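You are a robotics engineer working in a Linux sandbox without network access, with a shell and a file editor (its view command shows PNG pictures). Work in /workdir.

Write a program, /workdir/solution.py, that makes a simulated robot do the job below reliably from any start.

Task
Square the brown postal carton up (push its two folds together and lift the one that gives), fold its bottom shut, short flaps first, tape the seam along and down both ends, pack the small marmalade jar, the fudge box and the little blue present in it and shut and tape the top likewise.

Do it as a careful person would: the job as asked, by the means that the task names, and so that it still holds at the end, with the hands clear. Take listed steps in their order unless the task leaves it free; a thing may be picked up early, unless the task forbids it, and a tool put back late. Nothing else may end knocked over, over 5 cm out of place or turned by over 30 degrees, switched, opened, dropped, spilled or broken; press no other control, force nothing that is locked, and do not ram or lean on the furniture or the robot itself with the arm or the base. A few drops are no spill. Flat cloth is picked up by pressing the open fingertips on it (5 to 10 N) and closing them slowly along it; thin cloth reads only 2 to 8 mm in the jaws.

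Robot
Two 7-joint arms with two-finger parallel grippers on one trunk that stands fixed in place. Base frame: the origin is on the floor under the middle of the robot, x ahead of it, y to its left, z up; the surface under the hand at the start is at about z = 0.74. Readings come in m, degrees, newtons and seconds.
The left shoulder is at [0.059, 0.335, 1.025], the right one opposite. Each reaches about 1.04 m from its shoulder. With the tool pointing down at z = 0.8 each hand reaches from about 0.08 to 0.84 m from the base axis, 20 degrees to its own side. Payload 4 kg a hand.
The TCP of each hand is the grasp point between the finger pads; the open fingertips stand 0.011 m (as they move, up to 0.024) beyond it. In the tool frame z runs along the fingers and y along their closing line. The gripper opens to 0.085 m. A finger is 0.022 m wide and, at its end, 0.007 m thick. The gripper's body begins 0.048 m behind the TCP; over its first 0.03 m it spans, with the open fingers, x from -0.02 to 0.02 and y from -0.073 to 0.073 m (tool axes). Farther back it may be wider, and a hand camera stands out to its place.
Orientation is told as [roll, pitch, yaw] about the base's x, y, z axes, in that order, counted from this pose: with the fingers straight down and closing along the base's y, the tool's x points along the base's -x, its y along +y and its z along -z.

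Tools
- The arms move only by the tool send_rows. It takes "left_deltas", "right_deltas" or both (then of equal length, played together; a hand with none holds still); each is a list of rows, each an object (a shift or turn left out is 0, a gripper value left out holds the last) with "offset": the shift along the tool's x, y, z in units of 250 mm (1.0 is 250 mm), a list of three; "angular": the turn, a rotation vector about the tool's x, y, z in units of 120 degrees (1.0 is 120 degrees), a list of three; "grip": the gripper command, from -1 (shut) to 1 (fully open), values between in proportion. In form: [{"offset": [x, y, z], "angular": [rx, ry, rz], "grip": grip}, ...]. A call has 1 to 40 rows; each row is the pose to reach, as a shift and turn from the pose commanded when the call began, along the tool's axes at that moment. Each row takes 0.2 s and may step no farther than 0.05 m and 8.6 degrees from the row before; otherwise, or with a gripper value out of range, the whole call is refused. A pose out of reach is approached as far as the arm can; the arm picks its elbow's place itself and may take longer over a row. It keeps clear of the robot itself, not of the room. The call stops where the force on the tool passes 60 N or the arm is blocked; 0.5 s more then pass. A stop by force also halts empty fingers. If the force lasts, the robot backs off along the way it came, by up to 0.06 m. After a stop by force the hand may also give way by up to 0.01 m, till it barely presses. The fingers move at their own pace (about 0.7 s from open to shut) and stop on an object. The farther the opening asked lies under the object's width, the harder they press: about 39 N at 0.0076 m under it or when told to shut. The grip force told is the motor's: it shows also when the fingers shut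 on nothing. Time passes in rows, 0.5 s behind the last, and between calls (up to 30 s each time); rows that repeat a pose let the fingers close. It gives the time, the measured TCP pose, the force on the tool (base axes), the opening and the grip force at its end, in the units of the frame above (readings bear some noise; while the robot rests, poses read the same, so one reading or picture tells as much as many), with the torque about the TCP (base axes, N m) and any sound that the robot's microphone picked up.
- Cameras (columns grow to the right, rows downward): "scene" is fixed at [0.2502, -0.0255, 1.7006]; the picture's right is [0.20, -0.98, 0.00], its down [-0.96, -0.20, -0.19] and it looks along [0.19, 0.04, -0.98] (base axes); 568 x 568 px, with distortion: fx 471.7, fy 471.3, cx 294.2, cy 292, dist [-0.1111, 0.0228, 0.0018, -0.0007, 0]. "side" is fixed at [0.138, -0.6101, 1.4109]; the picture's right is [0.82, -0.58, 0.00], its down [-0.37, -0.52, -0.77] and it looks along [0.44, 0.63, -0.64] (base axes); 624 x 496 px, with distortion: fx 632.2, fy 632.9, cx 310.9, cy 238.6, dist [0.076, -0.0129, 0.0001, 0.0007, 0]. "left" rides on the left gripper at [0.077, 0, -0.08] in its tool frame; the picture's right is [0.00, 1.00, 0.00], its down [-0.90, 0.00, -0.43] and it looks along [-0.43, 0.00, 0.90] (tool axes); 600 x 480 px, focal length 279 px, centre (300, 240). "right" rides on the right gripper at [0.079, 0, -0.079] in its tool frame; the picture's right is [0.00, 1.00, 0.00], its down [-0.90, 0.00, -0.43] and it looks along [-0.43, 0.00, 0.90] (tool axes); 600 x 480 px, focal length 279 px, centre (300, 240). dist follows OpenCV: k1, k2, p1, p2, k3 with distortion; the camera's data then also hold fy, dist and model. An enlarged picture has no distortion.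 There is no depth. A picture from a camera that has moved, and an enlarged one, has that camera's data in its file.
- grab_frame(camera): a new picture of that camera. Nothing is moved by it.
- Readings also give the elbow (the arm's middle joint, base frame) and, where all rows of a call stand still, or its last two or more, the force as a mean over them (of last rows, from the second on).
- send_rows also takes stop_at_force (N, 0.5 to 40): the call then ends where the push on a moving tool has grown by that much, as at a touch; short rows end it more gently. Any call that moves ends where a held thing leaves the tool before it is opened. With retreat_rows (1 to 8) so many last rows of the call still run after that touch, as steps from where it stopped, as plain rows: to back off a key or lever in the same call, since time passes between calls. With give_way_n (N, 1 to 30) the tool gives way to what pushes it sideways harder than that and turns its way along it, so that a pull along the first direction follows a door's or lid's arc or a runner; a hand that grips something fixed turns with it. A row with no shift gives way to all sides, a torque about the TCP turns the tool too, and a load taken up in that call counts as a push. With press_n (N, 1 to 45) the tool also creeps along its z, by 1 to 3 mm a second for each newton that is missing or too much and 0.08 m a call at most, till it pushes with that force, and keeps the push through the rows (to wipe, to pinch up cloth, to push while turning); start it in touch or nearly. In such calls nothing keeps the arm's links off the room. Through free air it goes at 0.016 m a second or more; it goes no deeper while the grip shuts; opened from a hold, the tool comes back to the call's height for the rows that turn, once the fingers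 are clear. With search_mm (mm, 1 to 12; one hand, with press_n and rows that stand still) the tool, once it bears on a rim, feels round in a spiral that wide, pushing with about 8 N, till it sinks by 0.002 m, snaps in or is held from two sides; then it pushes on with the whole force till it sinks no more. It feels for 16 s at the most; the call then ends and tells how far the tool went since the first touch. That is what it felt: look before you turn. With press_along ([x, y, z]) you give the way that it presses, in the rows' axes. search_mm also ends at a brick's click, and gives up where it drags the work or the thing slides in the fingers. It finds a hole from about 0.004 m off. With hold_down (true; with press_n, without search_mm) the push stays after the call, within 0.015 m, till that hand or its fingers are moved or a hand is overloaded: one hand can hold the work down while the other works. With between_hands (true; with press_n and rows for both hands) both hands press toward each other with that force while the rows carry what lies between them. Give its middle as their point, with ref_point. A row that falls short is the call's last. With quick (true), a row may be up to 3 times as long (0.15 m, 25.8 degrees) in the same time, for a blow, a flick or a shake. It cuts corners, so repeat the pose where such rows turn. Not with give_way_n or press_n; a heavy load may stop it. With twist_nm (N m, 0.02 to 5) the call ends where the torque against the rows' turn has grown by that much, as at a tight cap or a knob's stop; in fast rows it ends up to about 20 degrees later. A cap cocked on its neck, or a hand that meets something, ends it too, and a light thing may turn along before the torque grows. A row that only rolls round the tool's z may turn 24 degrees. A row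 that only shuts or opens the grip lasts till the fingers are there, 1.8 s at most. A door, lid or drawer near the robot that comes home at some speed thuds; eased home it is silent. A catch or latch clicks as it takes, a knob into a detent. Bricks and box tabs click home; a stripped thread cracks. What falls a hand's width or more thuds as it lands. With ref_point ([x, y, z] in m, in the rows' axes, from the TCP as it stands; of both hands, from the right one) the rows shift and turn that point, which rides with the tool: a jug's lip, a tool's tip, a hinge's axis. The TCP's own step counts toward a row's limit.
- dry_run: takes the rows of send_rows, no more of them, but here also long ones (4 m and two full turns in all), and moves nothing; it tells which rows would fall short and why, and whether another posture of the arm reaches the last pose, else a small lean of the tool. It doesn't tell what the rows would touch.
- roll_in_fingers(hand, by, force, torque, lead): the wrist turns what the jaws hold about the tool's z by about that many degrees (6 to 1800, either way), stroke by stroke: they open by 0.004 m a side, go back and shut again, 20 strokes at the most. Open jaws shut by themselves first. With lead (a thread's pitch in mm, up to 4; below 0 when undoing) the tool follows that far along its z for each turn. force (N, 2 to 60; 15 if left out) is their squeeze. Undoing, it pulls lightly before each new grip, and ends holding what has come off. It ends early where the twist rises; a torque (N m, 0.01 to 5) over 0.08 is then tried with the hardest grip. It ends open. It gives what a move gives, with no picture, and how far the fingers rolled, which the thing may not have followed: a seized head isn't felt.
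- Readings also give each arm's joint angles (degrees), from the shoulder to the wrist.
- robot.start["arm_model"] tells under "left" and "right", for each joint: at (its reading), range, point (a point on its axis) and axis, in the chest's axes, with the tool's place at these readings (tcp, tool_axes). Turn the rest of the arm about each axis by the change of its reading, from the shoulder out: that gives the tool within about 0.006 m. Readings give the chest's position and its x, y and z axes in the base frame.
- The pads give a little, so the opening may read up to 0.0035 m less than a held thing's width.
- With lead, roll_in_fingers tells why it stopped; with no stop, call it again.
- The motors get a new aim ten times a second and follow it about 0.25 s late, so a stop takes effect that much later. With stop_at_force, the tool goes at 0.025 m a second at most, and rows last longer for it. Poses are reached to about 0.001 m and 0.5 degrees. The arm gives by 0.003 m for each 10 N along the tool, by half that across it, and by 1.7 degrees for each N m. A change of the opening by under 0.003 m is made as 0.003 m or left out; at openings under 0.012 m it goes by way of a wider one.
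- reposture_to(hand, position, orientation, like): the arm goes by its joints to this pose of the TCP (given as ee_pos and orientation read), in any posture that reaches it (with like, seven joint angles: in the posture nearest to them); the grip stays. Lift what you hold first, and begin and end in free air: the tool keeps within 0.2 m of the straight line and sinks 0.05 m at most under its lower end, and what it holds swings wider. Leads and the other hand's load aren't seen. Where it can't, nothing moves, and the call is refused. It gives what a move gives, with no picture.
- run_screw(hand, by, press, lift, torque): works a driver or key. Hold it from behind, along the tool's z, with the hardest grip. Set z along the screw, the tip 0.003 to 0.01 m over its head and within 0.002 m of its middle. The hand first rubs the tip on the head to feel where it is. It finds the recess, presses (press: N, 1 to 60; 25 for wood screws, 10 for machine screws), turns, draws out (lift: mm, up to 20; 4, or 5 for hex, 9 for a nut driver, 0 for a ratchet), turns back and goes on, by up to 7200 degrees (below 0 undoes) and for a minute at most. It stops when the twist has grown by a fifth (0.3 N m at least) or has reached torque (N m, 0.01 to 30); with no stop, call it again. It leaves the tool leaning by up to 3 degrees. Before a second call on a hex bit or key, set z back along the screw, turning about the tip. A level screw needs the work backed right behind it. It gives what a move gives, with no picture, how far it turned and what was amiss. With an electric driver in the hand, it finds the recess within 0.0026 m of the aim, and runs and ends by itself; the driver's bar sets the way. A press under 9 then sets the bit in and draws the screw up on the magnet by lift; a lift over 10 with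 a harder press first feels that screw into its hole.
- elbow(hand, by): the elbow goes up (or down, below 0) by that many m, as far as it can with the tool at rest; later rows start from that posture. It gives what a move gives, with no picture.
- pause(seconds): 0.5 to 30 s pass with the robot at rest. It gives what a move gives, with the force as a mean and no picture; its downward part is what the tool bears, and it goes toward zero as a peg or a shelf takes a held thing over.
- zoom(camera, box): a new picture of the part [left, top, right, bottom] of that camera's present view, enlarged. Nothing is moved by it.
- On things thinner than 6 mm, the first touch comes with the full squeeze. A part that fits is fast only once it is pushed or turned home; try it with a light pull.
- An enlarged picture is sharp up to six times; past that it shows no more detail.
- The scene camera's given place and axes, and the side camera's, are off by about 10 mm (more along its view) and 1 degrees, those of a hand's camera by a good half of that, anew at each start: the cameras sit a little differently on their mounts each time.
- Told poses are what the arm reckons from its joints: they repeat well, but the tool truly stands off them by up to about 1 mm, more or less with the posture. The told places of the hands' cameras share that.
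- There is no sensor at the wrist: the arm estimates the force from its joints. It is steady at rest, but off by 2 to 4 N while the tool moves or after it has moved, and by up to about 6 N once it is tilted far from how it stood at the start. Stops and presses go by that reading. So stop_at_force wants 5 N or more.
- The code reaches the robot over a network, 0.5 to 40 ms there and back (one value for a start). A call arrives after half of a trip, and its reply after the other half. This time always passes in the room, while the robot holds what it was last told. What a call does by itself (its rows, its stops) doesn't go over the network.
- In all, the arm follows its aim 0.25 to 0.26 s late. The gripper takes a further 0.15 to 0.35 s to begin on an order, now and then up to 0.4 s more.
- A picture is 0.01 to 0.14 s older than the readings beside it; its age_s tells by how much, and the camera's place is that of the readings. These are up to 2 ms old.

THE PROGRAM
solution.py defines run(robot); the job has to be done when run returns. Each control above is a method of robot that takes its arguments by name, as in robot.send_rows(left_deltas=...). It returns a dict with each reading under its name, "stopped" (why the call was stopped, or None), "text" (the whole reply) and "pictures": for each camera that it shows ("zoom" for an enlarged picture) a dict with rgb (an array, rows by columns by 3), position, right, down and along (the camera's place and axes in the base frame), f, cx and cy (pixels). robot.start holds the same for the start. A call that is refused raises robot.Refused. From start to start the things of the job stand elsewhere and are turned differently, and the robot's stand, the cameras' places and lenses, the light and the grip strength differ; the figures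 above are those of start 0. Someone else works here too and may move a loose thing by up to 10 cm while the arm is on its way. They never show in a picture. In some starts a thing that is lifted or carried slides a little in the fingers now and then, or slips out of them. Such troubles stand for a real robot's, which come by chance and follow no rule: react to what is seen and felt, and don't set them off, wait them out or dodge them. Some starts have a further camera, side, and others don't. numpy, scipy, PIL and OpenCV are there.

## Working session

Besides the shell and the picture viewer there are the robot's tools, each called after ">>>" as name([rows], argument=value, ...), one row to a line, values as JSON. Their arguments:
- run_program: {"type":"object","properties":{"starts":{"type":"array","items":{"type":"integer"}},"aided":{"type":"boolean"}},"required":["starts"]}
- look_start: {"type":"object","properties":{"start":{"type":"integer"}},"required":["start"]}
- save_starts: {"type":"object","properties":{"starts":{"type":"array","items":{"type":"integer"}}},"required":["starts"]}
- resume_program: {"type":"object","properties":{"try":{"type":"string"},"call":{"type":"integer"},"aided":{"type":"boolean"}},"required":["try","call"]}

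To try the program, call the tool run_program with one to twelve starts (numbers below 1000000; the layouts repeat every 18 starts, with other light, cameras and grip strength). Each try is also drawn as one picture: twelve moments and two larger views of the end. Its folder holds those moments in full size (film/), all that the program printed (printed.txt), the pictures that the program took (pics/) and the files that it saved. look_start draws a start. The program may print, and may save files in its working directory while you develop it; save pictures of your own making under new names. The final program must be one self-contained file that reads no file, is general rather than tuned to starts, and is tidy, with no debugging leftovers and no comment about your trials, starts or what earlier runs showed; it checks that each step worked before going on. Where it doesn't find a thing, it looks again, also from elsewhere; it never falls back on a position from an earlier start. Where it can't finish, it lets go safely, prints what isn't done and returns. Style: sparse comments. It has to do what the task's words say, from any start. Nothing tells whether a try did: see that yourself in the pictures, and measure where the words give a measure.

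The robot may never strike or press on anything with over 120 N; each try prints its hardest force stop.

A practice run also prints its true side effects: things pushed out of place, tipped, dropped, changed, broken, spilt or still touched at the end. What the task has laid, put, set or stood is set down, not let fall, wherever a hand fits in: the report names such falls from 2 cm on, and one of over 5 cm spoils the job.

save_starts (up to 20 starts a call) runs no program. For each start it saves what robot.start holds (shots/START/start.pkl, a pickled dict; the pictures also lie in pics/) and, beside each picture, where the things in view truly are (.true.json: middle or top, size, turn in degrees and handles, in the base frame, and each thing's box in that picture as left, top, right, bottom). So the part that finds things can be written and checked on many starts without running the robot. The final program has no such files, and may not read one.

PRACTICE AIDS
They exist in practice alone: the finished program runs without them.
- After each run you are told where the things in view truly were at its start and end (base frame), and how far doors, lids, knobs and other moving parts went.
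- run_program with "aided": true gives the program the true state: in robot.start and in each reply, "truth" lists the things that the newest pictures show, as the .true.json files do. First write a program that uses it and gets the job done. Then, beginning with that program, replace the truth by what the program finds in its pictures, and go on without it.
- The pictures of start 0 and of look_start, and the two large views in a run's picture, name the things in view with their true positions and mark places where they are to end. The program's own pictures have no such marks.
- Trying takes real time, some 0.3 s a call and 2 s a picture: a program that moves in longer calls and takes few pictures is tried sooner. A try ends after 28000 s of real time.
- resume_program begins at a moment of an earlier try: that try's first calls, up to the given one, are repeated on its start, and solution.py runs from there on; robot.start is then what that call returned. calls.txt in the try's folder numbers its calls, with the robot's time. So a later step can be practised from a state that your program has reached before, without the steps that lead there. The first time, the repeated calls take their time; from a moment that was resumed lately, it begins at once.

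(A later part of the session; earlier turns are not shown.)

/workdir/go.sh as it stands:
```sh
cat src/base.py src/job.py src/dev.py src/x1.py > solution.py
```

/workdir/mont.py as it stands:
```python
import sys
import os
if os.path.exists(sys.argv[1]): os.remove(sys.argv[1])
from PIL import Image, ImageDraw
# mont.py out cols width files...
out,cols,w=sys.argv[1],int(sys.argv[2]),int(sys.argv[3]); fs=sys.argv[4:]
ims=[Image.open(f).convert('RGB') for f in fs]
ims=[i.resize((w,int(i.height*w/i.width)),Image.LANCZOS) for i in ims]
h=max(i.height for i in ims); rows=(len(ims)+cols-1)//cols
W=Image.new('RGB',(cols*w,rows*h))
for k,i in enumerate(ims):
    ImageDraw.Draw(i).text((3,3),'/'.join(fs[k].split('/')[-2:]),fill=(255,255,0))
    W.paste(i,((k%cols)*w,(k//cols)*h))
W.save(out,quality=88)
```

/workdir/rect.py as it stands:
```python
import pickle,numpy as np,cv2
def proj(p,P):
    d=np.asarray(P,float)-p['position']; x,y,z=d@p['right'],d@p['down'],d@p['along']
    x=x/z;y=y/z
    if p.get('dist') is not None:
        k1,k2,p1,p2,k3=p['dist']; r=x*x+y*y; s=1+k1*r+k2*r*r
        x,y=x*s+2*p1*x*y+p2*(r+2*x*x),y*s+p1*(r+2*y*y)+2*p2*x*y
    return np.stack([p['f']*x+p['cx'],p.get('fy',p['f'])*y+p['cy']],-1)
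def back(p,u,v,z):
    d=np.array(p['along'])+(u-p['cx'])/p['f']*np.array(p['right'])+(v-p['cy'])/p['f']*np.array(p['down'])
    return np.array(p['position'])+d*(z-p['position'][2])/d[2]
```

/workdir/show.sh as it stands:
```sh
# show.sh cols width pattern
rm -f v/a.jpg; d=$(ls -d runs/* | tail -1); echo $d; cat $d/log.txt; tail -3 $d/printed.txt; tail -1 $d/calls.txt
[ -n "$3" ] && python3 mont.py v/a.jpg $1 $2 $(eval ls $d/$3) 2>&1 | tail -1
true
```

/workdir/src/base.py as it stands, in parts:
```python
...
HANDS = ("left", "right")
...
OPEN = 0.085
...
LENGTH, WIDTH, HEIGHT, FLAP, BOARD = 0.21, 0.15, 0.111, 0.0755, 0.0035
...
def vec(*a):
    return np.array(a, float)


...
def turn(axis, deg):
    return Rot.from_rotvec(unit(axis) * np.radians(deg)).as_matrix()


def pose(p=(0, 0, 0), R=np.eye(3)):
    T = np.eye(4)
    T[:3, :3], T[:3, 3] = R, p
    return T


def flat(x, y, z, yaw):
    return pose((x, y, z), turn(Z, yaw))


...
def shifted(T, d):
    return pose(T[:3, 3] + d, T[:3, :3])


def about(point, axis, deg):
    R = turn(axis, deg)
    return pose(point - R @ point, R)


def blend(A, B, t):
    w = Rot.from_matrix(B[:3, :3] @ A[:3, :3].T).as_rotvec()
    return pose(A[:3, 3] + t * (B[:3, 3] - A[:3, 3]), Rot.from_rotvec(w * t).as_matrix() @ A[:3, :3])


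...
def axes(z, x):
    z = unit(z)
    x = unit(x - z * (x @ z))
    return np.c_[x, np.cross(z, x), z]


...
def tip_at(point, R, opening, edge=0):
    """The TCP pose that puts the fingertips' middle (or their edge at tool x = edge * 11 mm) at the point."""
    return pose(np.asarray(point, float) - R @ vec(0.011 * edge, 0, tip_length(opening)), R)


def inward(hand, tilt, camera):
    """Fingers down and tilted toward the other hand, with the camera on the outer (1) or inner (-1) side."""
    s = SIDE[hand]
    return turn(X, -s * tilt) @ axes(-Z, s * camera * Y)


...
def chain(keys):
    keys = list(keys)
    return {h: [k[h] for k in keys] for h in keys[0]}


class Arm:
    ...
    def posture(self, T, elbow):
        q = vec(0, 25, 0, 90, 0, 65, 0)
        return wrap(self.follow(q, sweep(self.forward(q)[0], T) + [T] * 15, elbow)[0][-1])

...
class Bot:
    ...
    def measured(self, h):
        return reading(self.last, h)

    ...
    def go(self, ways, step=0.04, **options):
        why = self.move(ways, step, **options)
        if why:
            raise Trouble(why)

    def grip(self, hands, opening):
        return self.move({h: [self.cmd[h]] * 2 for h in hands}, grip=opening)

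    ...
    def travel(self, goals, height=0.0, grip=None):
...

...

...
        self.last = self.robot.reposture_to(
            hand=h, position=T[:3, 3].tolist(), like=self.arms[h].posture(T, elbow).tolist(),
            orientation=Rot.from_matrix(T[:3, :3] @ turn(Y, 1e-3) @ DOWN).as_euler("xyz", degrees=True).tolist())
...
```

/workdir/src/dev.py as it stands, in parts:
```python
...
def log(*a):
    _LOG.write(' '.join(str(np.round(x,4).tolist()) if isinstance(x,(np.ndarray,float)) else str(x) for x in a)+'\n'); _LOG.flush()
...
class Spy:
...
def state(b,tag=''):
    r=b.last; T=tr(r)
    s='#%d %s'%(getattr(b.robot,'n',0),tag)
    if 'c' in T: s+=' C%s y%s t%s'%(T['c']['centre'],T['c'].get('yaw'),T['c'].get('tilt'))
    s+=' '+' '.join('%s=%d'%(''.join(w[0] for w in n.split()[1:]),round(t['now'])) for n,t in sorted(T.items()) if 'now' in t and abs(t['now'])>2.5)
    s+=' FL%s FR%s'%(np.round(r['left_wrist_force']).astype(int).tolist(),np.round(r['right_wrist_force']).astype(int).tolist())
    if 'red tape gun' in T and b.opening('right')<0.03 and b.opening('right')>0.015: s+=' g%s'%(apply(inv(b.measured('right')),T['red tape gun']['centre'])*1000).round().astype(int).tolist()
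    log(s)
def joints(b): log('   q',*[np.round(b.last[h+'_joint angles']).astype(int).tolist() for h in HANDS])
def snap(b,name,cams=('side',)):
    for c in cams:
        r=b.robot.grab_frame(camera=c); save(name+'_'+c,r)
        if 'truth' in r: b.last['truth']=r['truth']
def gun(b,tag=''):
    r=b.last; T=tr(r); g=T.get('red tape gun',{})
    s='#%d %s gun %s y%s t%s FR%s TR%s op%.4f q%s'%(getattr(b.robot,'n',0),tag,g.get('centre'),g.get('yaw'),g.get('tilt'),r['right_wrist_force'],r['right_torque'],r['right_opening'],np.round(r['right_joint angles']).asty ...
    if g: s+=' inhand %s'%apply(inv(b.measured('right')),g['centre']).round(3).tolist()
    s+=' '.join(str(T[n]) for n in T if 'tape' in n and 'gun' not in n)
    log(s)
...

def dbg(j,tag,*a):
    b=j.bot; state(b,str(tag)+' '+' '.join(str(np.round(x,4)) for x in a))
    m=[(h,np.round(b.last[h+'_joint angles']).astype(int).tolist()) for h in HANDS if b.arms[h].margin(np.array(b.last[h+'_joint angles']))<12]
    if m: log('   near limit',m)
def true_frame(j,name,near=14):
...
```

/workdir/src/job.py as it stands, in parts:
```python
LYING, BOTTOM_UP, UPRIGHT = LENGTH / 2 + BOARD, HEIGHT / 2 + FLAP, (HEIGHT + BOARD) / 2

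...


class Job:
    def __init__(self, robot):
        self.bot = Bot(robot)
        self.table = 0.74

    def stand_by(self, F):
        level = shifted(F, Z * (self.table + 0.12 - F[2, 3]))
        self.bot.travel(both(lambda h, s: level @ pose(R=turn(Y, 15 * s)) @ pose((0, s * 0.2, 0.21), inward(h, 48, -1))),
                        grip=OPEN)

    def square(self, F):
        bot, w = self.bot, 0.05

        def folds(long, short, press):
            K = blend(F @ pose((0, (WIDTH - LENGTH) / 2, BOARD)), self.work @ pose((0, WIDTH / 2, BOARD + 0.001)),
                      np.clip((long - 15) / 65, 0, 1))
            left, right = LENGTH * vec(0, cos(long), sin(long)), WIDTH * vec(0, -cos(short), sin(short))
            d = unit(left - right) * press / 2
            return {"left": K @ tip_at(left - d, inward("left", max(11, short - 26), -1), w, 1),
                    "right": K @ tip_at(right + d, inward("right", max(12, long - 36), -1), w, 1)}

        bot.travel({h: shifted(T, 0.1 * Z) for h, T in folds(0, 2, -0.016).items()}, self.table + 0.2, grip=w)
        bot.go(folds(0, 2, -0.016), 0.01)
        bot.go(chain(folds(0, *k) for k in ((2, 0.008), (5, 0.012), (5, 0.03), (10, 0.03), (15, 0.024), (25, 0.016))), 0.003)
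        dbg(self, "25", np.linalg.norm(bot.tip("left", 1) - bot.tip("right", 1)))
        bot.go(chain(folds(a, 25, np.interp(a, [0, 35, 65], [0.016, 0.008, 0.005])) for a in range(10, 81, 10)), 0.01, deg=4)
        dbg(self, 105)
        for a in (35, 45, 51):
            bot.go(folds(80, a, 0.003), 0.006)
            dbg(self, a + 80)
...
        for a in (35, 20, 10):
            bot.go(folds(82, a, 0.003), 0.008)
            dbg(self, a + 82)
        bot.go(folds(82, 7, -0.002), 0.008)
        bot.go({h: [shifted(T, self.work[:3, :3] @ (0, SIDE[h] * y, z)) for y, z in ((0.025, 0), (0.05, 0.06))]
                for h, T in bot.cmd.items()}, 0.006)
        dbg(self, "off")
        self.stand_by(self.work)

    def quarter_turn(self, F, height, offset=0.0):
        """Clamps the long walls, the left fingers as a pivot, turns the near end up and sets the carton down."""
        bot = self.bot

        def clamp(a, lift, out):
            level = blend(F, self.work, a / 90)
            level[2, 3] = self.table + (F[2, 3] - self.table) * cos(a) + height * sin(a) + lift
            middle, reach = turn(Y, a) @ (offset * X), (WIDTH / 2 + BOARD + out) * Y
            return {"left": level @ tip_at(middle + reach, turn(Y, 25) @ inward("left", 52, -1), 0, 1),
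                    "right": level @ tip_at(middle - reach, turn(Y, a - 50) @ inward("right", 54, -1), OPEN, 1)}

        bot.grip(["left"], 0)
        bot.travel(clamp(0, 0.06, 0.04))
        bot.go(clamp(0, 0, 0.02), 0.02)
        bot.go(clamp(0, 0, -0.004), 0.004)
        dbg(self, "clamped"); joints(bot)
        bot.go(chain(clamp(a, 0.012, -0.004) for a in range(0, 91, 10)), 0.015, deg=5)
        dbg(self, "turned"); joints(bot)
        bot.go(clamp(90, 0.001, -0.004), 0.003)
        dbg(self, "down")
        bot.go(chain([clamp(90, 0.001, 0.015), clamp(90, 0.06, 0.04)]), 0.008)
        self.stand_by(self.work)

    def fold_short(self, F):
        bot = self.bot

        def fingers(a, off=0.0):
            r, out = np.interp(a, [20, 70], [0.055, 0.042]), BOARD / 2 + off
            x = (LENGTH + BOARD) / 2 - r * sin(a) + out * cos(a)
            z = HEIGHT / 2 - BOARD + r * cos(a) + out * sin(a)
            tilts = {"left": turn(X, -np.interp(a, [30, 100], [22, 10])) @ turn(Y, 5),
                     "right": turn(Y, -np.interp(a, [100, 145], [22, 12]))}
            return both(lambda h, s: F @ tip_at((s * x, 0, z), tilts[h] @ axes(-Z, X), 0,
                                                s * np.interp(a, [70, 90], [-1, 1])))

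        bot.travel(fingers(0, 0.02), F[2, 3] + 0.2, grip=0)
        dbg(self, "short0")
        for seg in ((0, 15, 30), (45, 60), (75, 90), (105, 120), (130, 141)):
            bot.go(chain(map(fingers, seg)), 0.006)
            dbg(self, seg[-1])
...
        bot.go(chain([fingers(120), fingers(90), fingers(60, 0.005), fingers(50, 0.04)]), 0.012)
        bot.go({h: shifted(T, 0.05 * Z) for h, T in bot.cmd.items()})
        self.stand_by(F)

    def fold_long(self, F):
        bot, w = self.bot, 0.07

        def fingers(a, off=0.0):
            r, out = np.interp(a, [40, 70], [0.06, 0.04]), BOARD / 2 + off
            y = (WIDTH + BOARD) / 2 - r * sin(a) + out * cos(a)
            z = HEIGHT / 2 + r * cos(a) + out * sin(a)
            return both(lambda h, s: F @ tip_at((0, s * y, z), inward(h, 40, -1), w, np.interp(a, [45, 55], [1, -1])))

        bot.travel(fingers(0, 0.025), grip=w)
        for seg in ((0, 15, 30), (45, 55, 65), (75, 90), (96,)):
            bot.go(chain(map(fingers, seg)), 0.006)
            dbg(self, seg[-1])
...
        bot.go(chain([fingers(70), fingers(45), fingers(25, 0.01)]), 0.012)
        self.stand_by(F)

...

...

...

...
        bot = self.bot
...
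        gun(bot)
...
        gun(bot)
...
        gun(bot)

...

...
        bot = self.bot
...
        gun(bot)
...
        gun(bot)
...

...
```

>>> resume_program(try="036_start11", call=32, aided=true)

```text
start 11: the program ran to its end; ended at 158 s after 15 calls; force stops 0; side effects: none; picture: runs/037_start11/film.png
truly, at the start (base frame, m): brown postal carton middle [0.4, -0.115, 0.742], turned -90.0 degrees; small marmalade jar middle [0.466, 0.098, 0.772], turned -97.0 degrees; brown postal carton inside top [0.35, -0.115, 0.818], turned -90.0 degrees; fudge box middle [0.387, 0.108, 0.76], turned -94.0 degrees; little blue present middle [0.308, 0.118, 0.762], turned -99.0 degrees; brown postal carton back top flap middle [0.494, -0.265, 0.751], turned to 0.0 degrees (shut 90.0, open 0.0); brown postal carton right top flap middle [0.49, -0.295, 0.744], turned to -0.0 degrees (shut 90.0, open 0.0); brown postal carton back wall middle [0.4, -0.265, 0.751], turned to 178.0 degrees (shut 90.0, open 0.0); brown postal carton right wall middle [0.4, -0.295, 0.744], turned to 2.0 degrees (shut 90.0, open 0.0); red present tray middle [0.387, 0.108, 0.746], turned -97.0 degrees; brown postal carton front top flap middle [0.494, -0.115, 0.742], turned to 0.0 degrees (shut 90.0, open 0.0); brown postal carton left top flap middle [0.49, -0.085, 0.748], turned to 0.0 degrees (shut 90.0, open 0.0); brown postal carton back bottom flap middle [0.306, -0.265, 0.751], turned to 0.0 degrees (shut 90.0, open 0.0); brown postal carton left wall middle [0.4, -0.085, 0.748], turned to 2.0 degrees (shut 90.0, open 0.0); brown postal carton right bottom flap middle [0.31, -0.295, 0.744], turned to -0.0 degrees (shut 90.0, open 0.0); carton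 leaflet middle [0.76, -0.17, 0.873], turned -90.0 degrees
truly, at the end (base frame, m): brown postal carton middle [0.416, -0.127, 0.871], turned -164.0 degrees; small marmalade jar middle [0.466, 0.098, 0.772], turned -97.0 degrees; brown postal carton inside top [0.437, -0.201, 0.921], turned -164.0 degrees; fudge box middle [0.387, 0.108, 0.76], turned -94.0 degrees; little blue present middle [0.308, 0.118, 0.762], turned -99.0 degrees; brown postal carton right bottom flap middle [0.368, -0.222, 0.927], turned to 84.1 degrees (shut 90.0, open 0.0); brown postal carton left bottom flap middle [0.5, -0.182, 0.922], turned to 92.4 degrees (shut 90.0, open 0.0); brown postal carton right wall middle [0.331, -0.231, 0.871], turned to 87.4 degrees (shut 90.0, open 0.0); brown postal carton left wall middle [0.537, -0.173, 0.871], turned to 87.4 degrees (shut 90.0, open 0.0); brown postal carton front bottom flap middle [0.416, -0.126, 0.965], turned to -1.4 degrees (shut 90.0, open 0.0); brown postal carton back bottom flap middle [0.452, -0.278, 0.965], turned to -1.4 degrees (shut 90.0, open 0.0); brown postal carton back wall middle [0.452, -0.277, 0.871], turned to 92.6 degrees (shut 90.0, open 0.0); brown postal carton right top flap middle [0.331, -0.231, 0.782], turned to 0.0 degrees (shut 90.0, open 0.0); brown postal carton left top flap middle [0.537, -0.173, 0.782], turned to 0.0 degrees (shut 90.0, open 0.0); brown postal carton front top flap middle [0.416, -0.128, 0.778], turned to 1.0 degrees (shut 90.0, open 0.0); brown postal carton back top flap middle [0.451, -0.276, 0.778], turned to 0.5 degrees (shut 90.0, open 0.0)
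truly, parts that move: brown postal carton back top flap turns from 90 (shut) to 0 (open) degrees: 0 at the start, 0 to 0.8 on the way, 0.5 at the end; brown postal carton right top flap turns from 90 (shut) to 0 (open) degrees: -0 at the start, -0 to -0 on the way, 0 at the end; brown postal carton back wall turns from 90 (shut) to 0 (open) degrees: 178 at the start, 46.7 to 178 on the way, 92.6 at the end; brown postal carton right wall turns from 90 (shut) to 0 (open) degrees: 2 at the start, 2 to 133.3 on the way, 87.4 at the end; brown postal carton front top flap turns from 90 (shut) to 0 (open) degrees: 0 at the start, 0 to 1.9 on the way, 1 at the end; brown postal carton left top flap turns from 90 (shut) to 0 (open) degrees: 0 at the start, 0 to 0 on the way, 0 at the end; brown postal carton back bottom flap turns from 90 (shut) to 0 (open) degrees: 0 at the start, -1.5 to 0 on the way, -1.4 at the end; brown postal carton left wall turns from 90 (shut) to 0 (open) degrees: 2 at the start, 2 to 133.3 on the way, 87.4 at the end
```

```bash
cd /workdir && bash show.sh
```

```text
runs/037_start11
#2 (120, 0, [117.2, 119.2])  C[0.418, -0.129, 0.871] y-163.0 t90 bw=93 lbf=60 lw=87 rbf=60 rw=87 FL[0, -2, -1] FR[2, -1, -1]
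   near limit [('right', [-92, -50, -49, 133, -57, 81, 78])]
#4 (120, 0, [121.1, 118.6])  C[0.414, -0.13, 0.871] y-163.0 t90 bw=93 lbf=63 lw=87 rbf=63 rw=87 FL[1, -2, -2] FR[2, -1, -2]
   near limit [('right', [-92, -50, -48, 133, -57, 81, 78])]
#7 (120, 10, [121.1, 119.2])  C[0.414, -0.129, 0.871] y-163.0 t90 bw=93 lbf=73 lw=87 rbf=71 rw=87 FL[0, 2, 0] FR[2, -2, 0]
   near limit [('right', [-92, -50, -49, 133, -57, 81, 77])]
#10 (120, 30, [121.9, 120.0])  C[0.415, -0.129, 0.871] y-163.0 t90 bw=93 lbf=73 lw=87 rbf=72 rw=87 FL[2, 0, 0] FR[2, -1, 0]
   near limit [('right', [-92, -50, -49, 133, -57, 81, 77])]
#12 (140, 0, [141.6, 137.3])  C[0.414, -0.129, 0.871] y-164.0 t90 bw=93 lbf=78 lw=87 rbf=76 rw=87 FL[1, -1, 0] FR[1, -1, 0]
   near limit [('right', [-92, -50, -49, 133, -57, 80, 77])]
#15 (140, 20, [142.0, 138.4])  C[0.416, -0.127, 0.871] y-164.0 t90 bw=93 lbf=92 lw=87 rbf=84 rw=87 FL[1, 0, 0] FR[1, -2, -1]
   near limit [('right', [-91, -50, -49, 133, -57, 80, 77])]
47 158.5 s send_rows
```

```bash
cd /workdir; python3 - <<'EOF'
s=open('src/base.py').read()
s=s.replace('''    def reposture(self, h, T, elbow=-15):
        self.last = self.robot.reposture_to(
            hand=h, position=T[:3, 3].tolist(), like=self.arms[h].posture(T, elbow).tolist(),''','''    def pause(self, seconds):
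        self.last = self.robot.pause(seconds=seconds)

    def reposture(self, h, T, elbow):
        self.last = self.robot.reposture_to(
            hand=h, position=T[:3, 3].tolist(), like=self.arms[h].posture(T, elbow).tolist(),''')
open('src/base.py','w').write(s)
s=open('src/job.py').read()
s=s.replace('''            dbg(self, a + 80)
''','''            dbg(self, a + 80)
        bot.pause(8)
''')
s=s.replace('''(105, 120), (135, 145)):
            bot.go(chain(map(fingers, seg)), 0.006)
            dbg(self, seg[-1])
''','''(105, 120), (130, 141)):
            bot.go(chain(map(fingers, seg)), 0.006)
            dbg(self, seg[-1])
        bot.pause(15)
''')
s=s.replace('(75, 90), (100,)):','(75, 90), (96,)):')
s=s.replace('''        bot.go(chain([fingers(70), fingers(45)''','''        bot.pause(6)
        bot.go(chain([fingers(70), fingers(45)''')
s=s.replace('''

class Job:''','''
ROLLER = 0.0115
GUN_GRIP = pose((-0.178, 0.034, 0.004), axes(-Z, X))
GUN_UPRIGHT = np.c_[-Z, X, -Y]


class Job:''')
s+='''
    def hold_shut(self, F):
        def fingers(z, w):
            return {"left": F @ tip_at((-0.045, 0, UPRIGHT + z), turn(Z, 60) @ inward("left", 25, -1), w, -1)}

        self.bot.travel(fingers(0.085, 0.07), grip=0.07)
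        self.bot.go(fingers(0.025, 0.07), 0.008)
        dbg(self, "hold")
        self.bot.go(fingers(0.012, 0.045), 0.003, grip=0.045)
        self.bot.go(fingers(-0.005, 0.045), 0.004)
        dbg(self, "hold")

    def gun_raised(self, G, t):
        """The gun tipped up about its nose, which stays on the table so that it does not swing in the fingers."""
        stand = flat(0.46, min(-0.56, self.work[1, 3] - 0.35), G[2, 3] + 0.001, -30)
        return blend(G, stand, t) @ about(vec(ROLLER, 0, -0.029), Y, 45 * t)

    def take_gun(self, G):
        bot = self.bot
        bot.travel({"right": shifted(G @ GUN_GRIP, 0.1 * Z)}, self.table + 0.3, grip=0.06)
        bot.go({"right": G @ GUN_GRIP}, 0.015)
        bot.grip(["right"], 0)
        gun(bot)
        bot.go({"right": [self.gun_raised(G, t) @ GUN_GRIP for t in np.linspace(0, 1, 10)]}, 0.012, deg=3)
        bot.go({"right": shifted(bot.cmd["right"], 0.05 * Z)}, 0.01)
        gun(bot)
        bot.reposture("right", self.gun_ready(), -50)
        gun(bot)

    def gun_ready(self):
        return flat(0.42, self.work[1, 3] - 0.21, self.table + 0.23, -30) @ pose(R=GUN_UPRIGHT) @ GUN_GRIP

    def return_gun(self, G):
        bot = self.bot
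        bot.go({"right": self.gun_ready()}, 0.025, deg=4)
        bot.reposture("right", shifted(self.gun_raised(G, 1) @ GUN_GRIP, 0.05 * Z), 10)
        gun(bot)
        bot.go({"right": [self.gun_raised(G, t) @ GUN_GRIP for t in np.linspace(1, 0, 10)]}, 0.01, deg=3)
        gun(bot)
        bot.grip(["right"], 0.06)
        bot.go({"right": shifted(bot.cmd["right"], 0.12 * Z)}, 0.02)

    def tape(self, F):
        bot, r, wall, rim = self.bot, ROLLER, LENGTH / 2 + BOARD, LENGTH / 2 - BOARD

        def roll(*keys, step=0.004):
            bot.heard = ""
            bot.go({"right": [F @ pose((x, 0, UPRIGHT + z), turn(Y, -lean) @ GUN_UPRIGHT) @ GUN_GRIP for x, z, lean in keys]},
                   step, deg=2 + 100 * step)
            dbg(self, np.round(keys[-1], 4).tolist())

        def rest(x, y, z):
            return F @ tip_at((x, y, UPRIGHT + z), inward("left", 35, -1), 0.03, -1)

        roll((wall + 0.01, 0.05, -10), (wall + r + 0.015, 0.02, -18), step=0.025)
        roll((wall + r + 0.01, -0.06, -18), step=0.012)
        joints(bot)
        roll((wall + r - 0.011, -0.06, -18))
        roll((wall + r - 0.011, -0.012, -18))
        roll((wall + r - 0.009, 0, -16), (wall, r - 0.004, -12))
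        roll((rim, r - 0.0025, -8), (rim - 0.015, r - 0.0025, -3))
        roll((0.02, r - 0.0025, 5), step=0.006)
        bot.go({"left": shifted(bot.cmd["left"], 0.03 * Z)}, 0.01)
        bot.travel({"left": rest(-0.03, 0.09, 0.03)}, grip=0.03)
        bot.go({"left": [rest(0.04, 0.09, 0.02), rest(0.04, 0.06, 0.01)]})
        bot.go({"left": rest(0.04, 0.06, -0.004)}, 0.004)
        roll((-0.08, r - 0.005, 35), step=0.006)
        roll((-rim, r - 0.006, 42))
        roll((-rim - 0.008, r - 0.005, 46), (-wall - 0.008, 0.002, 50), (-wall - r, -0.008, 52), (-wall - r + 0.002, -0.014, 52), step=0.003)
        roll((-wall - r + 0.009, -0.016, 52))
        roll((-wall - r + 0.009, -0.058, 52))
        joints(bot)
        roll((-wall - r + 0.003, -0.06, 46), (-wall - r + 0.002, -0.06, 34))
        roll((-wall - 0.04, -0.05, 34), (-wall - 0.035, 0.04, 20), (-0.05, 0.06, 5), step=0.02)
'''
open('src/job.py','w').write(s)
EOF
cat > src/x1.py <<'EOF'

def run(robot):
    j=Job(Spy(robot)); j.work=flat(0.43,-0.21,0.74,14); bot=j.bot
    bot.go({h: shifted(T, 0.08 * Z) for h, T in bot.cmd.items()}); j.stand_by(j.work)
    j.fold_long(true_frame(j,'a'))
    F=true_frame(j,'b'); G=pose((0.562,-0.561,0.769))
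    j.hold_shut(F); j.take_gun(G); j.tape(F); j.return_gun(G)
    bot.go({'left':shifted(bot.cmd['left'],0.05*Z)}); j.stand_by(j.work)
    j.quarter_turn(true_frame(j,'c'),LYING)
    j.quarter_turn(true_frame(j,'d'),UPRIGHT,-0.015)
    true_frame(j,'e')
EOF
sh go.sh
```

```text
(no output)
```

>>> resume_program(try="037_start11", call=47, aided=true)

```text
start 11: the program crashed; ended at 315 s after 64 calls; force stops 0; side effects: parcel is still touched; parcel back is still touched; picture: runs/038_start11/film.png
truly, at the start (base frame, m): brown postal carton middle [0.4, -0.115, 0.742], turned -90.0 degrees; small marmalade jar middle [0.466, 0.098, 0.772], turned -97.0 degrees; brown postal carton inside top [0.35, -0.115, 0.818], turned -90.0 degrees; fudge box middle [0.387, 0.108, 0.76], turned -94.0 degrees; little blue present middle [0.308, 0.118, 0.762], turned -99.0 degrees; brown postal carton back top flap middle [0.494, -0.265, 0.751], turned to 0.0 degrees (shut 90.0, open 0.0); brown postal carton right top flap middle [0.49, -0.295, 0.744], turned to -0.0 degrees (shut 90.0, open 0.0); brown postal carton back wall middle [0.4, -0.265, 0.751], turned to 178.0 degrees (shut 90.0, open 0.0); brown postal carton right wall middle [0.4, -0.295, 0.744], turned to 2.0 degrees (shut 90.0, open 0.0); red present tray middle [0.387, 0.108, 0.746], turned -97.0 degrees; brown postal carton front top flap middle [0.494, -0.115, 0.742], turned to 0.0 degrees (shut 90.0, open 0.0); brown postal carton left top flap middle [0.49, -0.085, 0.748], turned to 0.0 degrees (shut 90.0, open 0.0); brown postal carton back bottom flap middle [0.306, -0.265, 0.751], turned to 0.0 degrees (shut 90.0, open 0.0); brown postal carton left wall middle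 [0.4, -0.085, 0.748], turned to 2.0 degrees (shut 90.0, open 0.0); brown postal carton right bottom flap middle [0.31, -0.295, 0.744], turned to -0.0 degrees (shut 90.0, open 0.0); carton leaflet middle [0.76, -0.17, 0.873], turned -90.0 degrees
truly, at the end (base frame, m): brown postal carton middle [0.426, -0.128, 0.92], turned -164.0 degrees; small marmalade jar middle [0.466, 0.098, 0.772], turned -97.0 degrees; brown postal carton inside top [0.475, -0.194, 0.959], turned -164.0 degrees; fudge box middle [0.387, 0.108, 0.76], turned -94.0 degrees; little blue present middle [0.308, 0.118, 0.762], turned -99.0 degrees; brown postal carton back wall middle [0.467, -0.276, 0.919], turned to 89.8 degrees (shut 90.0, open 0.0); brown postal carton back bottom flap middle [0.49, -0.231, 0.963], turned to 90.2 degrees (shut 90.0, open 0.0); brown postal carton front bottom flap middle [0.469, -0.156, 0.963], turned to 90.2 degrees (shut 90.0, open 0.0); brown postal carton back top flap middle [0.411, -0.291, 0.845], turned to 0.6 degrees (shut 90.0, open 0.0); brown postal carton front top flap middle [0.37, -0.144, 0.846], turned to 0.6 degrees (shut 90.0, open 0.0); brown postal carton left bottom flap middle [0.529, -0.18, 0.918], turned to 89.9 degrees (shut 90.0, open 0.0); brown postal carton right bottom flap middle [0.425, -0.208, 1.002], turned to 89.9 degrees (shut 90.0, open 0.0); brown postal carton left wall middle [0.528, -0.18, 0.854], turned to 90.3 degrees (shut 90.0, open 0.0); brown postal carton right wall middle [0.365, -0.225, 0.985], turned to 90.3 degrees (shut 90.0, open 0.0); brown postal carton left top flap middle [0.474, -0.194, 0.783], turned to 0.0 degrees (shut 90.0, open 0.0); brown postal carton right top flap middle [0.312, -0.239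, 0.914], turned to 0.0 degrees (shut 90.0, open 0.0)
truly, parts that move: brown postal carton back top flap turns from 90 (shut) to 0 (open) degrees: 0 at the start, 0 to 1.4 on the way, 0.6 at the end; brown postal carton right top flap turns from 90 (shut) to 0 (open) degrees: -0 at the start, -0 to -0 on the way, 0 at the end; brown postal carton back wall turns from 90 (shut) to 0 (open) degrees: 178 at the start, 89.6 to 178 on the way, 89.8 at the end; brown postal carton right wall turns from 90 (shut) to 0 (open) degrees: 2 at the start, 2 to 90.4 on the way, 90.3 at the end; brown postal carton front top flap turns from 90 (shut) to 0 (open) degrees: 0 at the start, 0 to 2 on the way, 0.6 at the end; brown postal carton left top flap turns from 90 (shut) to 0 (open) degrees: 0 at the start, 0 to 0 on the way, 0 at the end; brown postal carton back bottom flap turns from 90 (shut) to 0 (open) degrees: 0 at the start, -1.5 to 90.3 on the way, 90.2 at the end; brown postal carton left wall turns from 90 (shut) to 0 (open) degrees: 2 at the start, 2 to 90.4 on the way, 90.3 at the end
Traceback (most recent call last):
  File "solution.py", line 563, in run
    j.quarter_turn(true_frame(j,'c'),LYING)
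    ~~~~~~~~~~~~~~^^^^^^^^^^^^^^^^^^^^^^^^^
  File "solution.py", line 368, in quarter_turn
    bot.go(chain(clamp(a, 0.012, -0.004) for a in range(0, 91, 10)), 0.015, deg=5)
    ~~~~~~^^^^^^^^^^^^^^^^^^^^^^^^^^^^^^^^^^^^^^^^^^^^^^^^^^^^^^^^^^^^^^^^^^^^^^^^
  File "solution.py", line 262, in go
    why = self.move(ways, step, **options)
  File "solution.py", line 255, in move
    raise Trouble("a pose is out of reach: " + short)
<run_path>.Trouble: a pose is out of reach: row 1 (row 1: joint 6, 7 at its end (1 is at the shoulder); short by 0.002 m and 4.0 degrees)
```

```bash
cd /workdir; bash show.sh 3 420 '[b-e]_[ls]*.png'
```

```text
runs/038_start11
#5 a C[0.416, -0.127, 0.871] y-164.0 t90 bw=93 lbf=92 lw=87 rbf=84 rw=87 FL[1, -3, 0] FR[0, -1, 2]
   q [-9, 19, -31, 105, -50, 51, 81] [-77, 49, -73, 84, -2, 88, 119]
   frame [0.434, -0.202, 0.871] 16.0 164.7
#7 30  C[0.415, -0.127, 0.871] y-165.0 t90 bbf=29 bw=91 fbf=29 lbf=86 lw=89 rbf=85 rw=89 FL[-4, 5, 3] FR[4, -8, 5]
#8 65  C[0.415, -0.129, 0.871] y-164.0 t90 bbf=63 bw=91 fbf=59 lbf=88 lw=89 rbf=88 rw=89 FL[0, 2, 9] FR[2, -1, 10]
#9 90  C[0.416, -0.129, 0.871] y-164.0 t90 bbf=86 bw=91 fbf=82 lbf=89 lw=89 rbf=90 rw=89 FL[2, -2, 10] FR[0, 1, 6]
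#10 96  C[0.416, -0.129, 0.871] y-164.0 t90 bbf=90 bw=91 fbf=89 lbf=90 lw=89 rbf=90 rw=89 FL[3, -2, 11] FR[0, 2, 10]
#16 b C[0.416, -0.129, 0.871] y-164.0 t90 bbf=52 bw=91 fbf=52 lbf=88 lw=89 rbf=88 rw=89 FL[1, -1, 0] FR[0, -3, 2]
   q [-11, 17, -32, 107, -51, 50, 81] [-74, 50, -72, 82, -2, 89, 119]
   frame [0.436, -0.203, 0.871] 16.0 185.3
#18 hold  C[0.415, -0.128, 0.871] y-164.0 t90 bbf=59 bw=91 fbf=60 lbf=88 lw=89 rbf=88 rw=89 FL[0, 1, 4] FR[2, -2, 1]
#20 hold  C[0.415, -0.13, 0.871] y-165.0 t90 bbf=90 bw=90 fbf=90 lbf=90 lw=90 rbf=90 rw=90 FL[0, 0, 10] FR[2, -2, 1]
#23  gun [0.42, -0.51, 0.769] y0.0 t0 FR[1.1, -1.2, 1.3] TR[0.29, 0.18, -0.01] op0.0220 q[-47, 38, -22, 118, 30, 29, 3] inhand [0.036, -0.018, 0.005]
#25  gun [0.418, -0.477, 0.919] y-30.0 t47 FR[-1.1, -2.1, -2.6] TR[0.29, -0.26, -0.49] op0.0220 q[-36, 48, -18, 71, 5, 107, -13] inhand [0.036, -0.017, 0.006]
#26  gun [0.466, -0.443, 1.112] y58.0 t93 FR[-0.4, -2.0, -3.1] TR[-0.11, -0.01, -0.18] op0.0220 q[-88, 43, -48, 103, -55, 85, -52] inhand [0.036, -0.017, 0.007]
#27 [0.135, 0.02, -18.0]  C[0.415, -0.13, 0.871] y-165.0 t90 bbf=90 bw=90 fbf=90 lbf=90 lw=90 rbf=90 rw=90 FL[0, 1, 10] FR[-3, -2, -2] g[35, -17, 7]
#28 [0.13, -0.06, -18.0]  C[0.415, -0.13, 0.871] y-165.0 t90 bbf=90 bw=90 fbf=90 lbf=90 lw=90 rbf=90 rw=90 FL[0, 1, 10] FR[-1, -2, -2] g[35, -17, 7]
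   q [84, 40, 29, 74, 0, 52, -50] [-22, 77, -43, 44, -43, 97, -88]
#29 [0.109, -0.06, -18.0]  C[0.415, -0.13, 0.871] y-165.0 t90 bbf=90 bw=90 fbf=90 lbf=90 lw=90 rbf=90 rw=90 FL[0, 1, 10] FR[3, -2, -2] g[35, -18, 7]
   #30  !heard:rip, rip
#30 [0.109, -0.012, -18.0]  C[0.414, -0.13, 0.871] y-165.0 t90 bbf=90 bw=90 fbf=90 lbf=90 lw=90 rbf=90 rw=90 FL[-1, 1, 11] FR[2, -2, -2] g[35, -19, 7]
   #31  !heard:rip
#31 [0.1085, 0.0075, -12.0]  C[0.414, -0.13, 0.871] y-165.0 t90 bbf=90 bw=90 fbf=90 lbf=90 lw=90 rbf=90 rw=90 FL[0, 1, 10] FR[0, -1, 0] g[36, -17, 7]
   #32  !heard:rip
#32 [0.0865, 0.009, -3.0]  C[0.414, -0.13, 0.871] y-165.0 t90 bbf=90 bw=90 fbf=90 lbf=90 lw=90 rbf=90 rw=90 FL[0, 1, 10] FR[-2, -1, 6] g[35, -17, 6]
   #33  !heard:rip, rip
#33 [0.02, 0.009, 5.0]  C[0.414, -0.13, 0.871] y-165.0 t90 bbf=90 bw=90 fbf=90 lbf=90 lw=90 rbf=90 rw=90 FL[0, 1, 10] FR[0, -5, 5] g[36, -16, 5]
   #34  STOP stopped in row 3 (left hand): the held thing left the tool; the comman
   #39  !heard:rip, rip, rip, rip, rip
#39 [-0.08, 0.0065, 35.0]  C[0.414, -0.13, 0.871] y-165.0 t90 bbf=90 bw=90 fbf=90 lbf=90 lw=90 rbf=90 rw=90 FL[1, 1, 8] FR[0, -2, 1] g[36, -17, 5]
   #40  !heard:rip
#40 [-0.1015, 0.0055, 42.0]  C[0.414, -0.13, 0.871] y-165.0 t90 bbf=90 bw=90 fbf=90 lbf=90 lw=90 rbf=90 rw=90 FL[1, 1, 8] FR[-1, -2, 2] g[36, -17, 5]
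   #41  !heard:rip
#41 [-0.118, -0.014, 52.0]  C[0.414, -0.13, 0.871] y-165.0 t90 bbf=90 bw=90 fbf=90 lbf=90 lw=90 rbf=90 rw=90 FL[1, 1, 8] FR[-5, -5, 3] g[35, -17, 5]
#42 [-0.111, -0.016, 52.0]  C[0.417, -0.128, 0.871] y-164.0 t90 bbf=90 bw=90 fbf=90 lbf=90 lw=90 rbf=90 rw=90 FL[3, 2, 6] FR[-10, -7, 9] g[35, -17, 4]
   #43  !the right upper arm leant on something, up to 10 N:
#43 [-0.111, -0.058, 52.0]  C[0.436, -0.12, 0.871] y-162.0 t90 bbf=90 bw=90 fbf=90 lbf=90 lw=90 rbf=90 rw=90 FL[3, 4, 5] FR[-10, -10, 41] g[31, -22, 4]
   q [22, 31, -26, 98, -12, 24, 43] [-85, 66, -61, 127, -16, 77, 4]
   #44  !the right upper arm leant on something, up to 10 N:
#44 [-0.118, -0.06, 34.0]  C[0.442, -0.119, 0.871] y-162.0 t90 bbf=90 bw=90 fbf=90 lbf=90 lw=90 rbf=90 rw=90 FL[4, 2, 5] FR[-3, -3, -2] g[38, -17, 5]
#45 [-0.05, 0.06, 5.0]  C[0.442, -0.119, 0.871] y-162.0 t90 bbf=90 bw=90 fbf=90 lbf=90 lw=90 rbf=90 rw=90 FL[4, 2, 5] FR[-1, -3, -3] g[38, -17, 5]
   #46  !heard:snap
#47  gun [0.42, -0.477, 0.915] y-30.0 t49 FR[-0.3, -2.0, -2.9] TR[0.2, -0.05, -0.21] op0.0220 q[-22, 47, 10, 72, -6, 108, 2] inhand [0.04, -0.018, 0.007]
#48  gun [0.423, -0.509, 0.769] y0.0 t0 FR[0.5, -1.5, -1.4] TR[0.32, 0.11, -0.18] op0.0220 q[-32, 36, -1, 119, 1, 25, 30] inhand [0.039, -0.018, 0.004]
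#55 c C[0.44, -0.118, 0.871] y-162.0 t90 bbf=90 bw=90 fbf=90 lbf=90 lw=90 rbf=90 rw=90 FL[2, 0, 0] FR[1, -2, 1]
   q [-23, 24, -51, 105, -39, 45, 72] [-64, 34, -38, 84, -23, 93, 141]
   frame [0.464, -0.191, 0.871] 18.0 292.5
#60 clamped  C[0.44, -0.119, 0.871] y-162.0 t90 bbf=90 bw=90 fbf=90 lbf=90 lw=90 rbf=90 rw=90 FL[-1, 4, 2] FR[3, -9, 2]
   q [-13, 61, -59, 112, -49, 5, 91] [-19, 53, 18, 108, -71, 88, -139]
   #61  !right hand out of reach, approached as far as the arm can:row 14 (row 14: joint 6, 7 at its end (1 is at the shoulder); short by 0.002 m and 6.0 degrees)
   #62  !right hand out of reach, approached as far as the arm can:row 1 (row 1: joint 6, 7 at its end (1 is at the shoulder); short by 0.002 m and 4.0 degrees)
   #63  !right hand out of reach, approached as far as the arm can:row 1 (row 1: joint 6, 7 at its end (1 is at the shoulder); short by 0.002 m and 4.0 degrees)
   #64  !right hand out of reach, approached as far as the arm can:row 1 (row 1: joint 6, 7 at its end (1 is at the shoulder); short by 0.002 m and 4.0 degrees)
  File "solution.py", line 255, in move
    raise Trouble("a pose is out of reach: " + short)
<run_path>.Trouble: a pose is out of reach: row 1 (row 1: joint 6, 7 at its end (1 is at the shoulder); short by 0.002 m and 4.0 degrees)
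111 314.6 s send_rows
```

View /workdir/v/a.jpg

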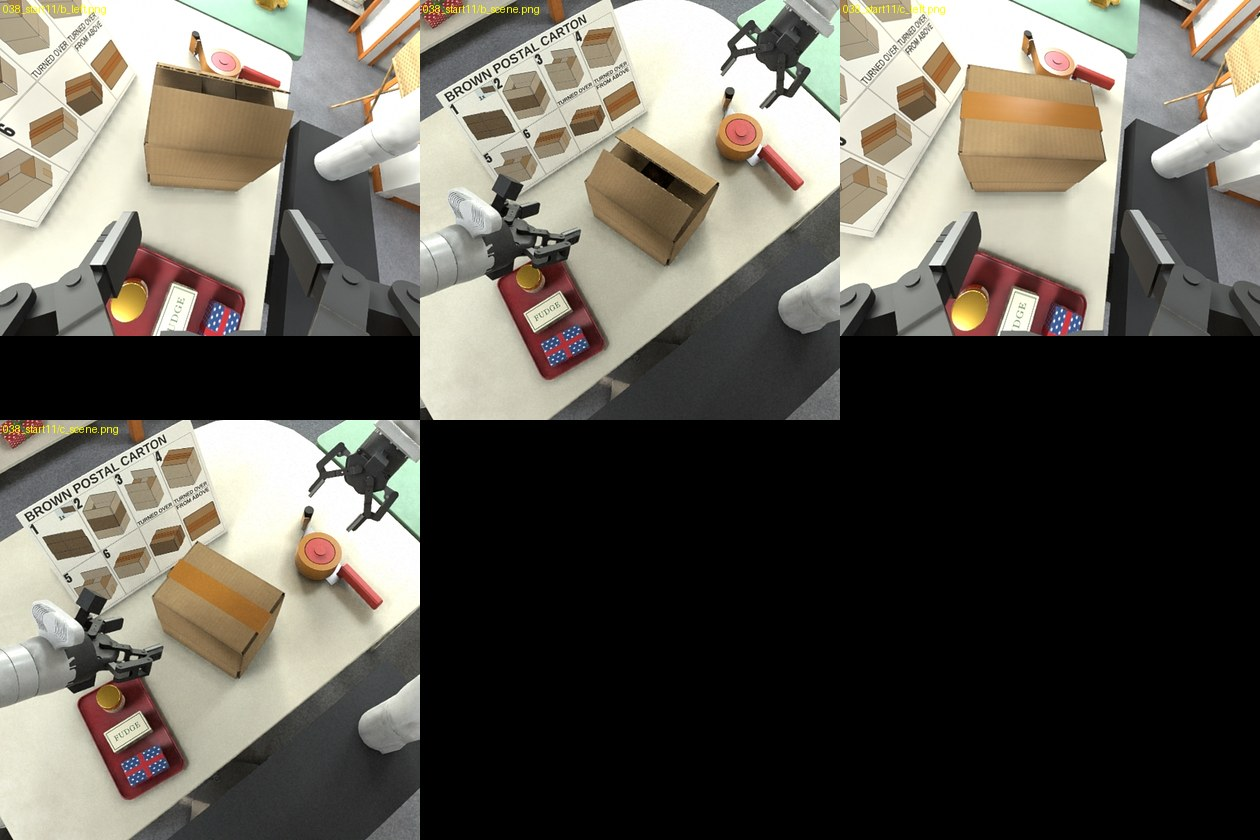

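```bash
cd /workdir && python3 - <<'EOF'
import pickle,numpy as np,cv2
from rect import proj
tiles=[]
for i in range(8):
    p=pickle.load(open(f'runs/004_start11/g{i}.pkl','rb'))
    G=np.array([.562,-.561,.769]); uv=proj(p,G+[-.015,.015,0]); d=np.linalg.norm(G-p['position']); w=int(p['f']*.06/d)
    print(i,(np.array(p['position'])-G).round(3),p['f'],uv.round(),w,p['rgb'].shape)
    if w>100 and 0<uv[0]<p['rgb'].shape[1] and 0<uv[1]<p['rgb'].shape[0]:
        im=cv2.getRectSubPix(p['rgb'][...,::-1].copy(),(2*w,2*w),tuple(map(float,uv))); tiles.append(cv2.resize(im,(400,400)))
cv2.imwrite('v/a.jpg',np.hstack(tiles[:4]))
EOF
```

```text
0 [-0.016  0.012  0.161] 279.0 [306. 189.] 103 (480, 600, 3)
1 [-0.016  0.012  0.161] 836.9 [317. 268.] 310 (480, 600, 3)
2 [-0.14   0.042  0.201] 334.8 [259. 433.] 80 (480, 600, 3)
3 [-0.142 -0.023  0.188] 279.0 [248. 311.] 70 (480, 600, 3)
4 [-0.142 -0.023  0.189] 836.9 [293. 574.] 211 (480, 600, 3)
5 [0.07  0.087 0.073] 279.0 [332. 228.] 125 (480, 600, 3)
6 [0.07  0.087 0.073] 836.9 [396. 204.] 375 (480, 600, 3)
7 [ 0.045 -0.07   0.094] 279.0 [195. 266.] 133 (480, 600, 3)
```

View /workdir/v/a.jpg

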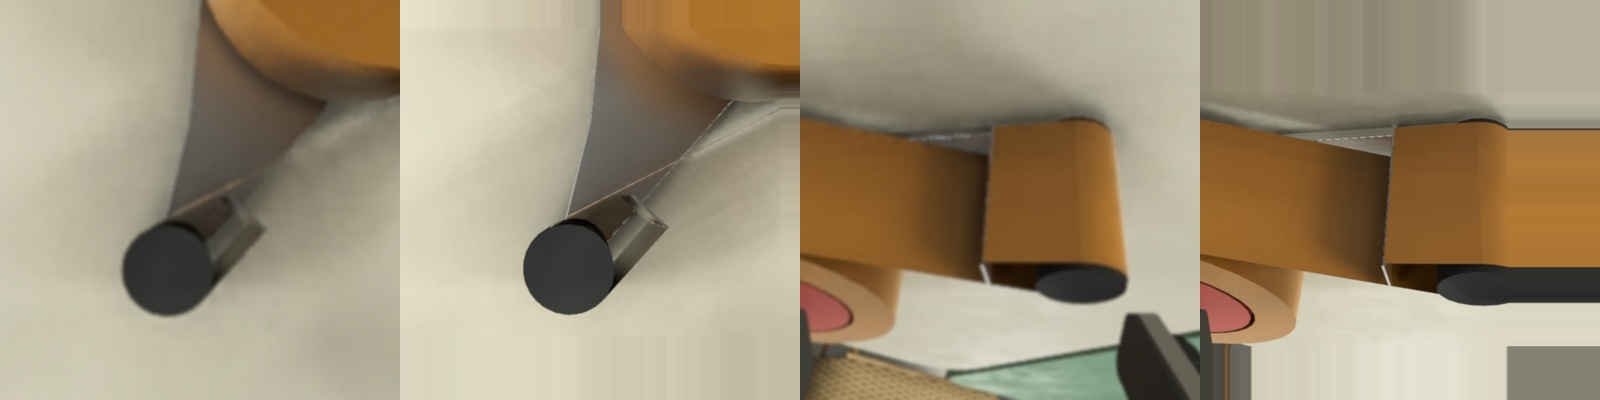

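```bash
cd /workdir; python3 - <<'EOF'
s=open('src/job.py').read()
s=s.replace('''                        grip=OPEN)

    def square''','''                        grip=OPEN)
        for h, elbow in zip(HANDS, (-20, -65)):
            if abs(self.bot.last[h + "_joint angles"][2] - elbow) > 15:
                self.bot.reposture(h, self.bot.cmd[h], elbow)

    def square''')
s=s.replace("bot.travel(clamp(0, 0.06, 0.04))","bot.go(clamp(0, 0.06, 0.04))")
a=s.index('        roll((wall + 0.01, 0.05'); b=s.index('        roll((0.02, r')
s=s[:a]+'''        roll((wall + 0.01, 0.05, -5), (wall + r + 0.015, 0.02, -6), step=0.025)
        roll((wall + r + 0.01, -0.06, -6), step=0.012)
        joints(bot)
        roll((wall + r - 0.011, -0.06, -6))
        roll((wall + r - 0.011, -0.012, -6))
        roll((wall + r - 0.009, 0, -6), (wall, r - 0.004, -6))
        roll((rim, r - 0.0025, -5), (rim - 0.015, r - 0.0025, -3))
'''+s[b:]
s=s.replace('''        roll((-0.08, r - 0.005, 35)''','''        dbg(self, "held")
        roll((-0.08, r - 0.005, 35)''')
a=s.index('        roll((-rim - 0.008'); b=s.index('        roll((-wall - 0.04, -0.05')
s=s[:a]+'''        roll((-rim - 0.01, r - 0.005, 45), (-wall - 0.016, 0.002, 48), step=0.003)
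        roll((-wall - r - 0.012, -0.003, 50), (-wall - r - 0.01, -0.022, 50))
        roll((-wall - r + 0.009, -0.022, 50))
        roll((-wall - r + 0.009, -0.058, 50))
        joints(bot)
        roll((-wall - r + 0.003, -0.06, 45), (-wall - r + 0.002, -0.06, 34))
'''+s[b:]
open('src/job.py','w').write(s)
s=open('src/dev.py').read()
s=s.replace("def dbg(j,tag,*a):\n","QUIET=[False]\ndef dbg(j,tag,*a):\n    if QUIET[0]: return\n")
s=s.replace("if 'now' in t and abs(t['now'])>2.5)","if 'now' in t and abs(t['now'])>2.5 and abs(t['now']-90)>1.5 and n not in('c left wall','c right wall'))")
open('src/dev.py','w').write(s)
EOF
cat > src/x1.py <<'EOF'

def run(robot):
    j=Job(Spy(robot)); j.work=flat(0.435,-0.175,0.74,12); bot=j.bot; QUIET[0]=True
    j.square(flat(0.4,-0.19,0.74,0))
    j.quarter_turn(true_frame(j,'a'),BOTTOM_UP)
    j.fold_short(true_frame(j,'b'))
    j.fold_long(true_frame(j,'c'))
    F=true_frame(j,'d'); G=pose((0.562,-0.561,0.769))
    j.hold_shut(F); j.take_gun(G); QUIET[0]=False; j.tape(F); j.return_gun(G)
    bot.go({'left':shifted(bot.cmd['left'],0.05*Z)}); j.stand_by(j.work)
    j.quarter_turn(true_frame(j,'e'),LYING)
    j.quarter_turn(true_frame(j,'f'),UPRIGHT,-0.015)
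    true_frame(j,'g')
    bot.travel({'left':pose((0.45,0.03,1.0),axes(-Z,X)),'right':pose((0.45,-0.25,1.03),inward('right',100,-1))},grip=0.055); snap(bot,'h',('right',)); log(bot.measured('left'))
EOF
sh go.sh
```

```text
(no output)
```

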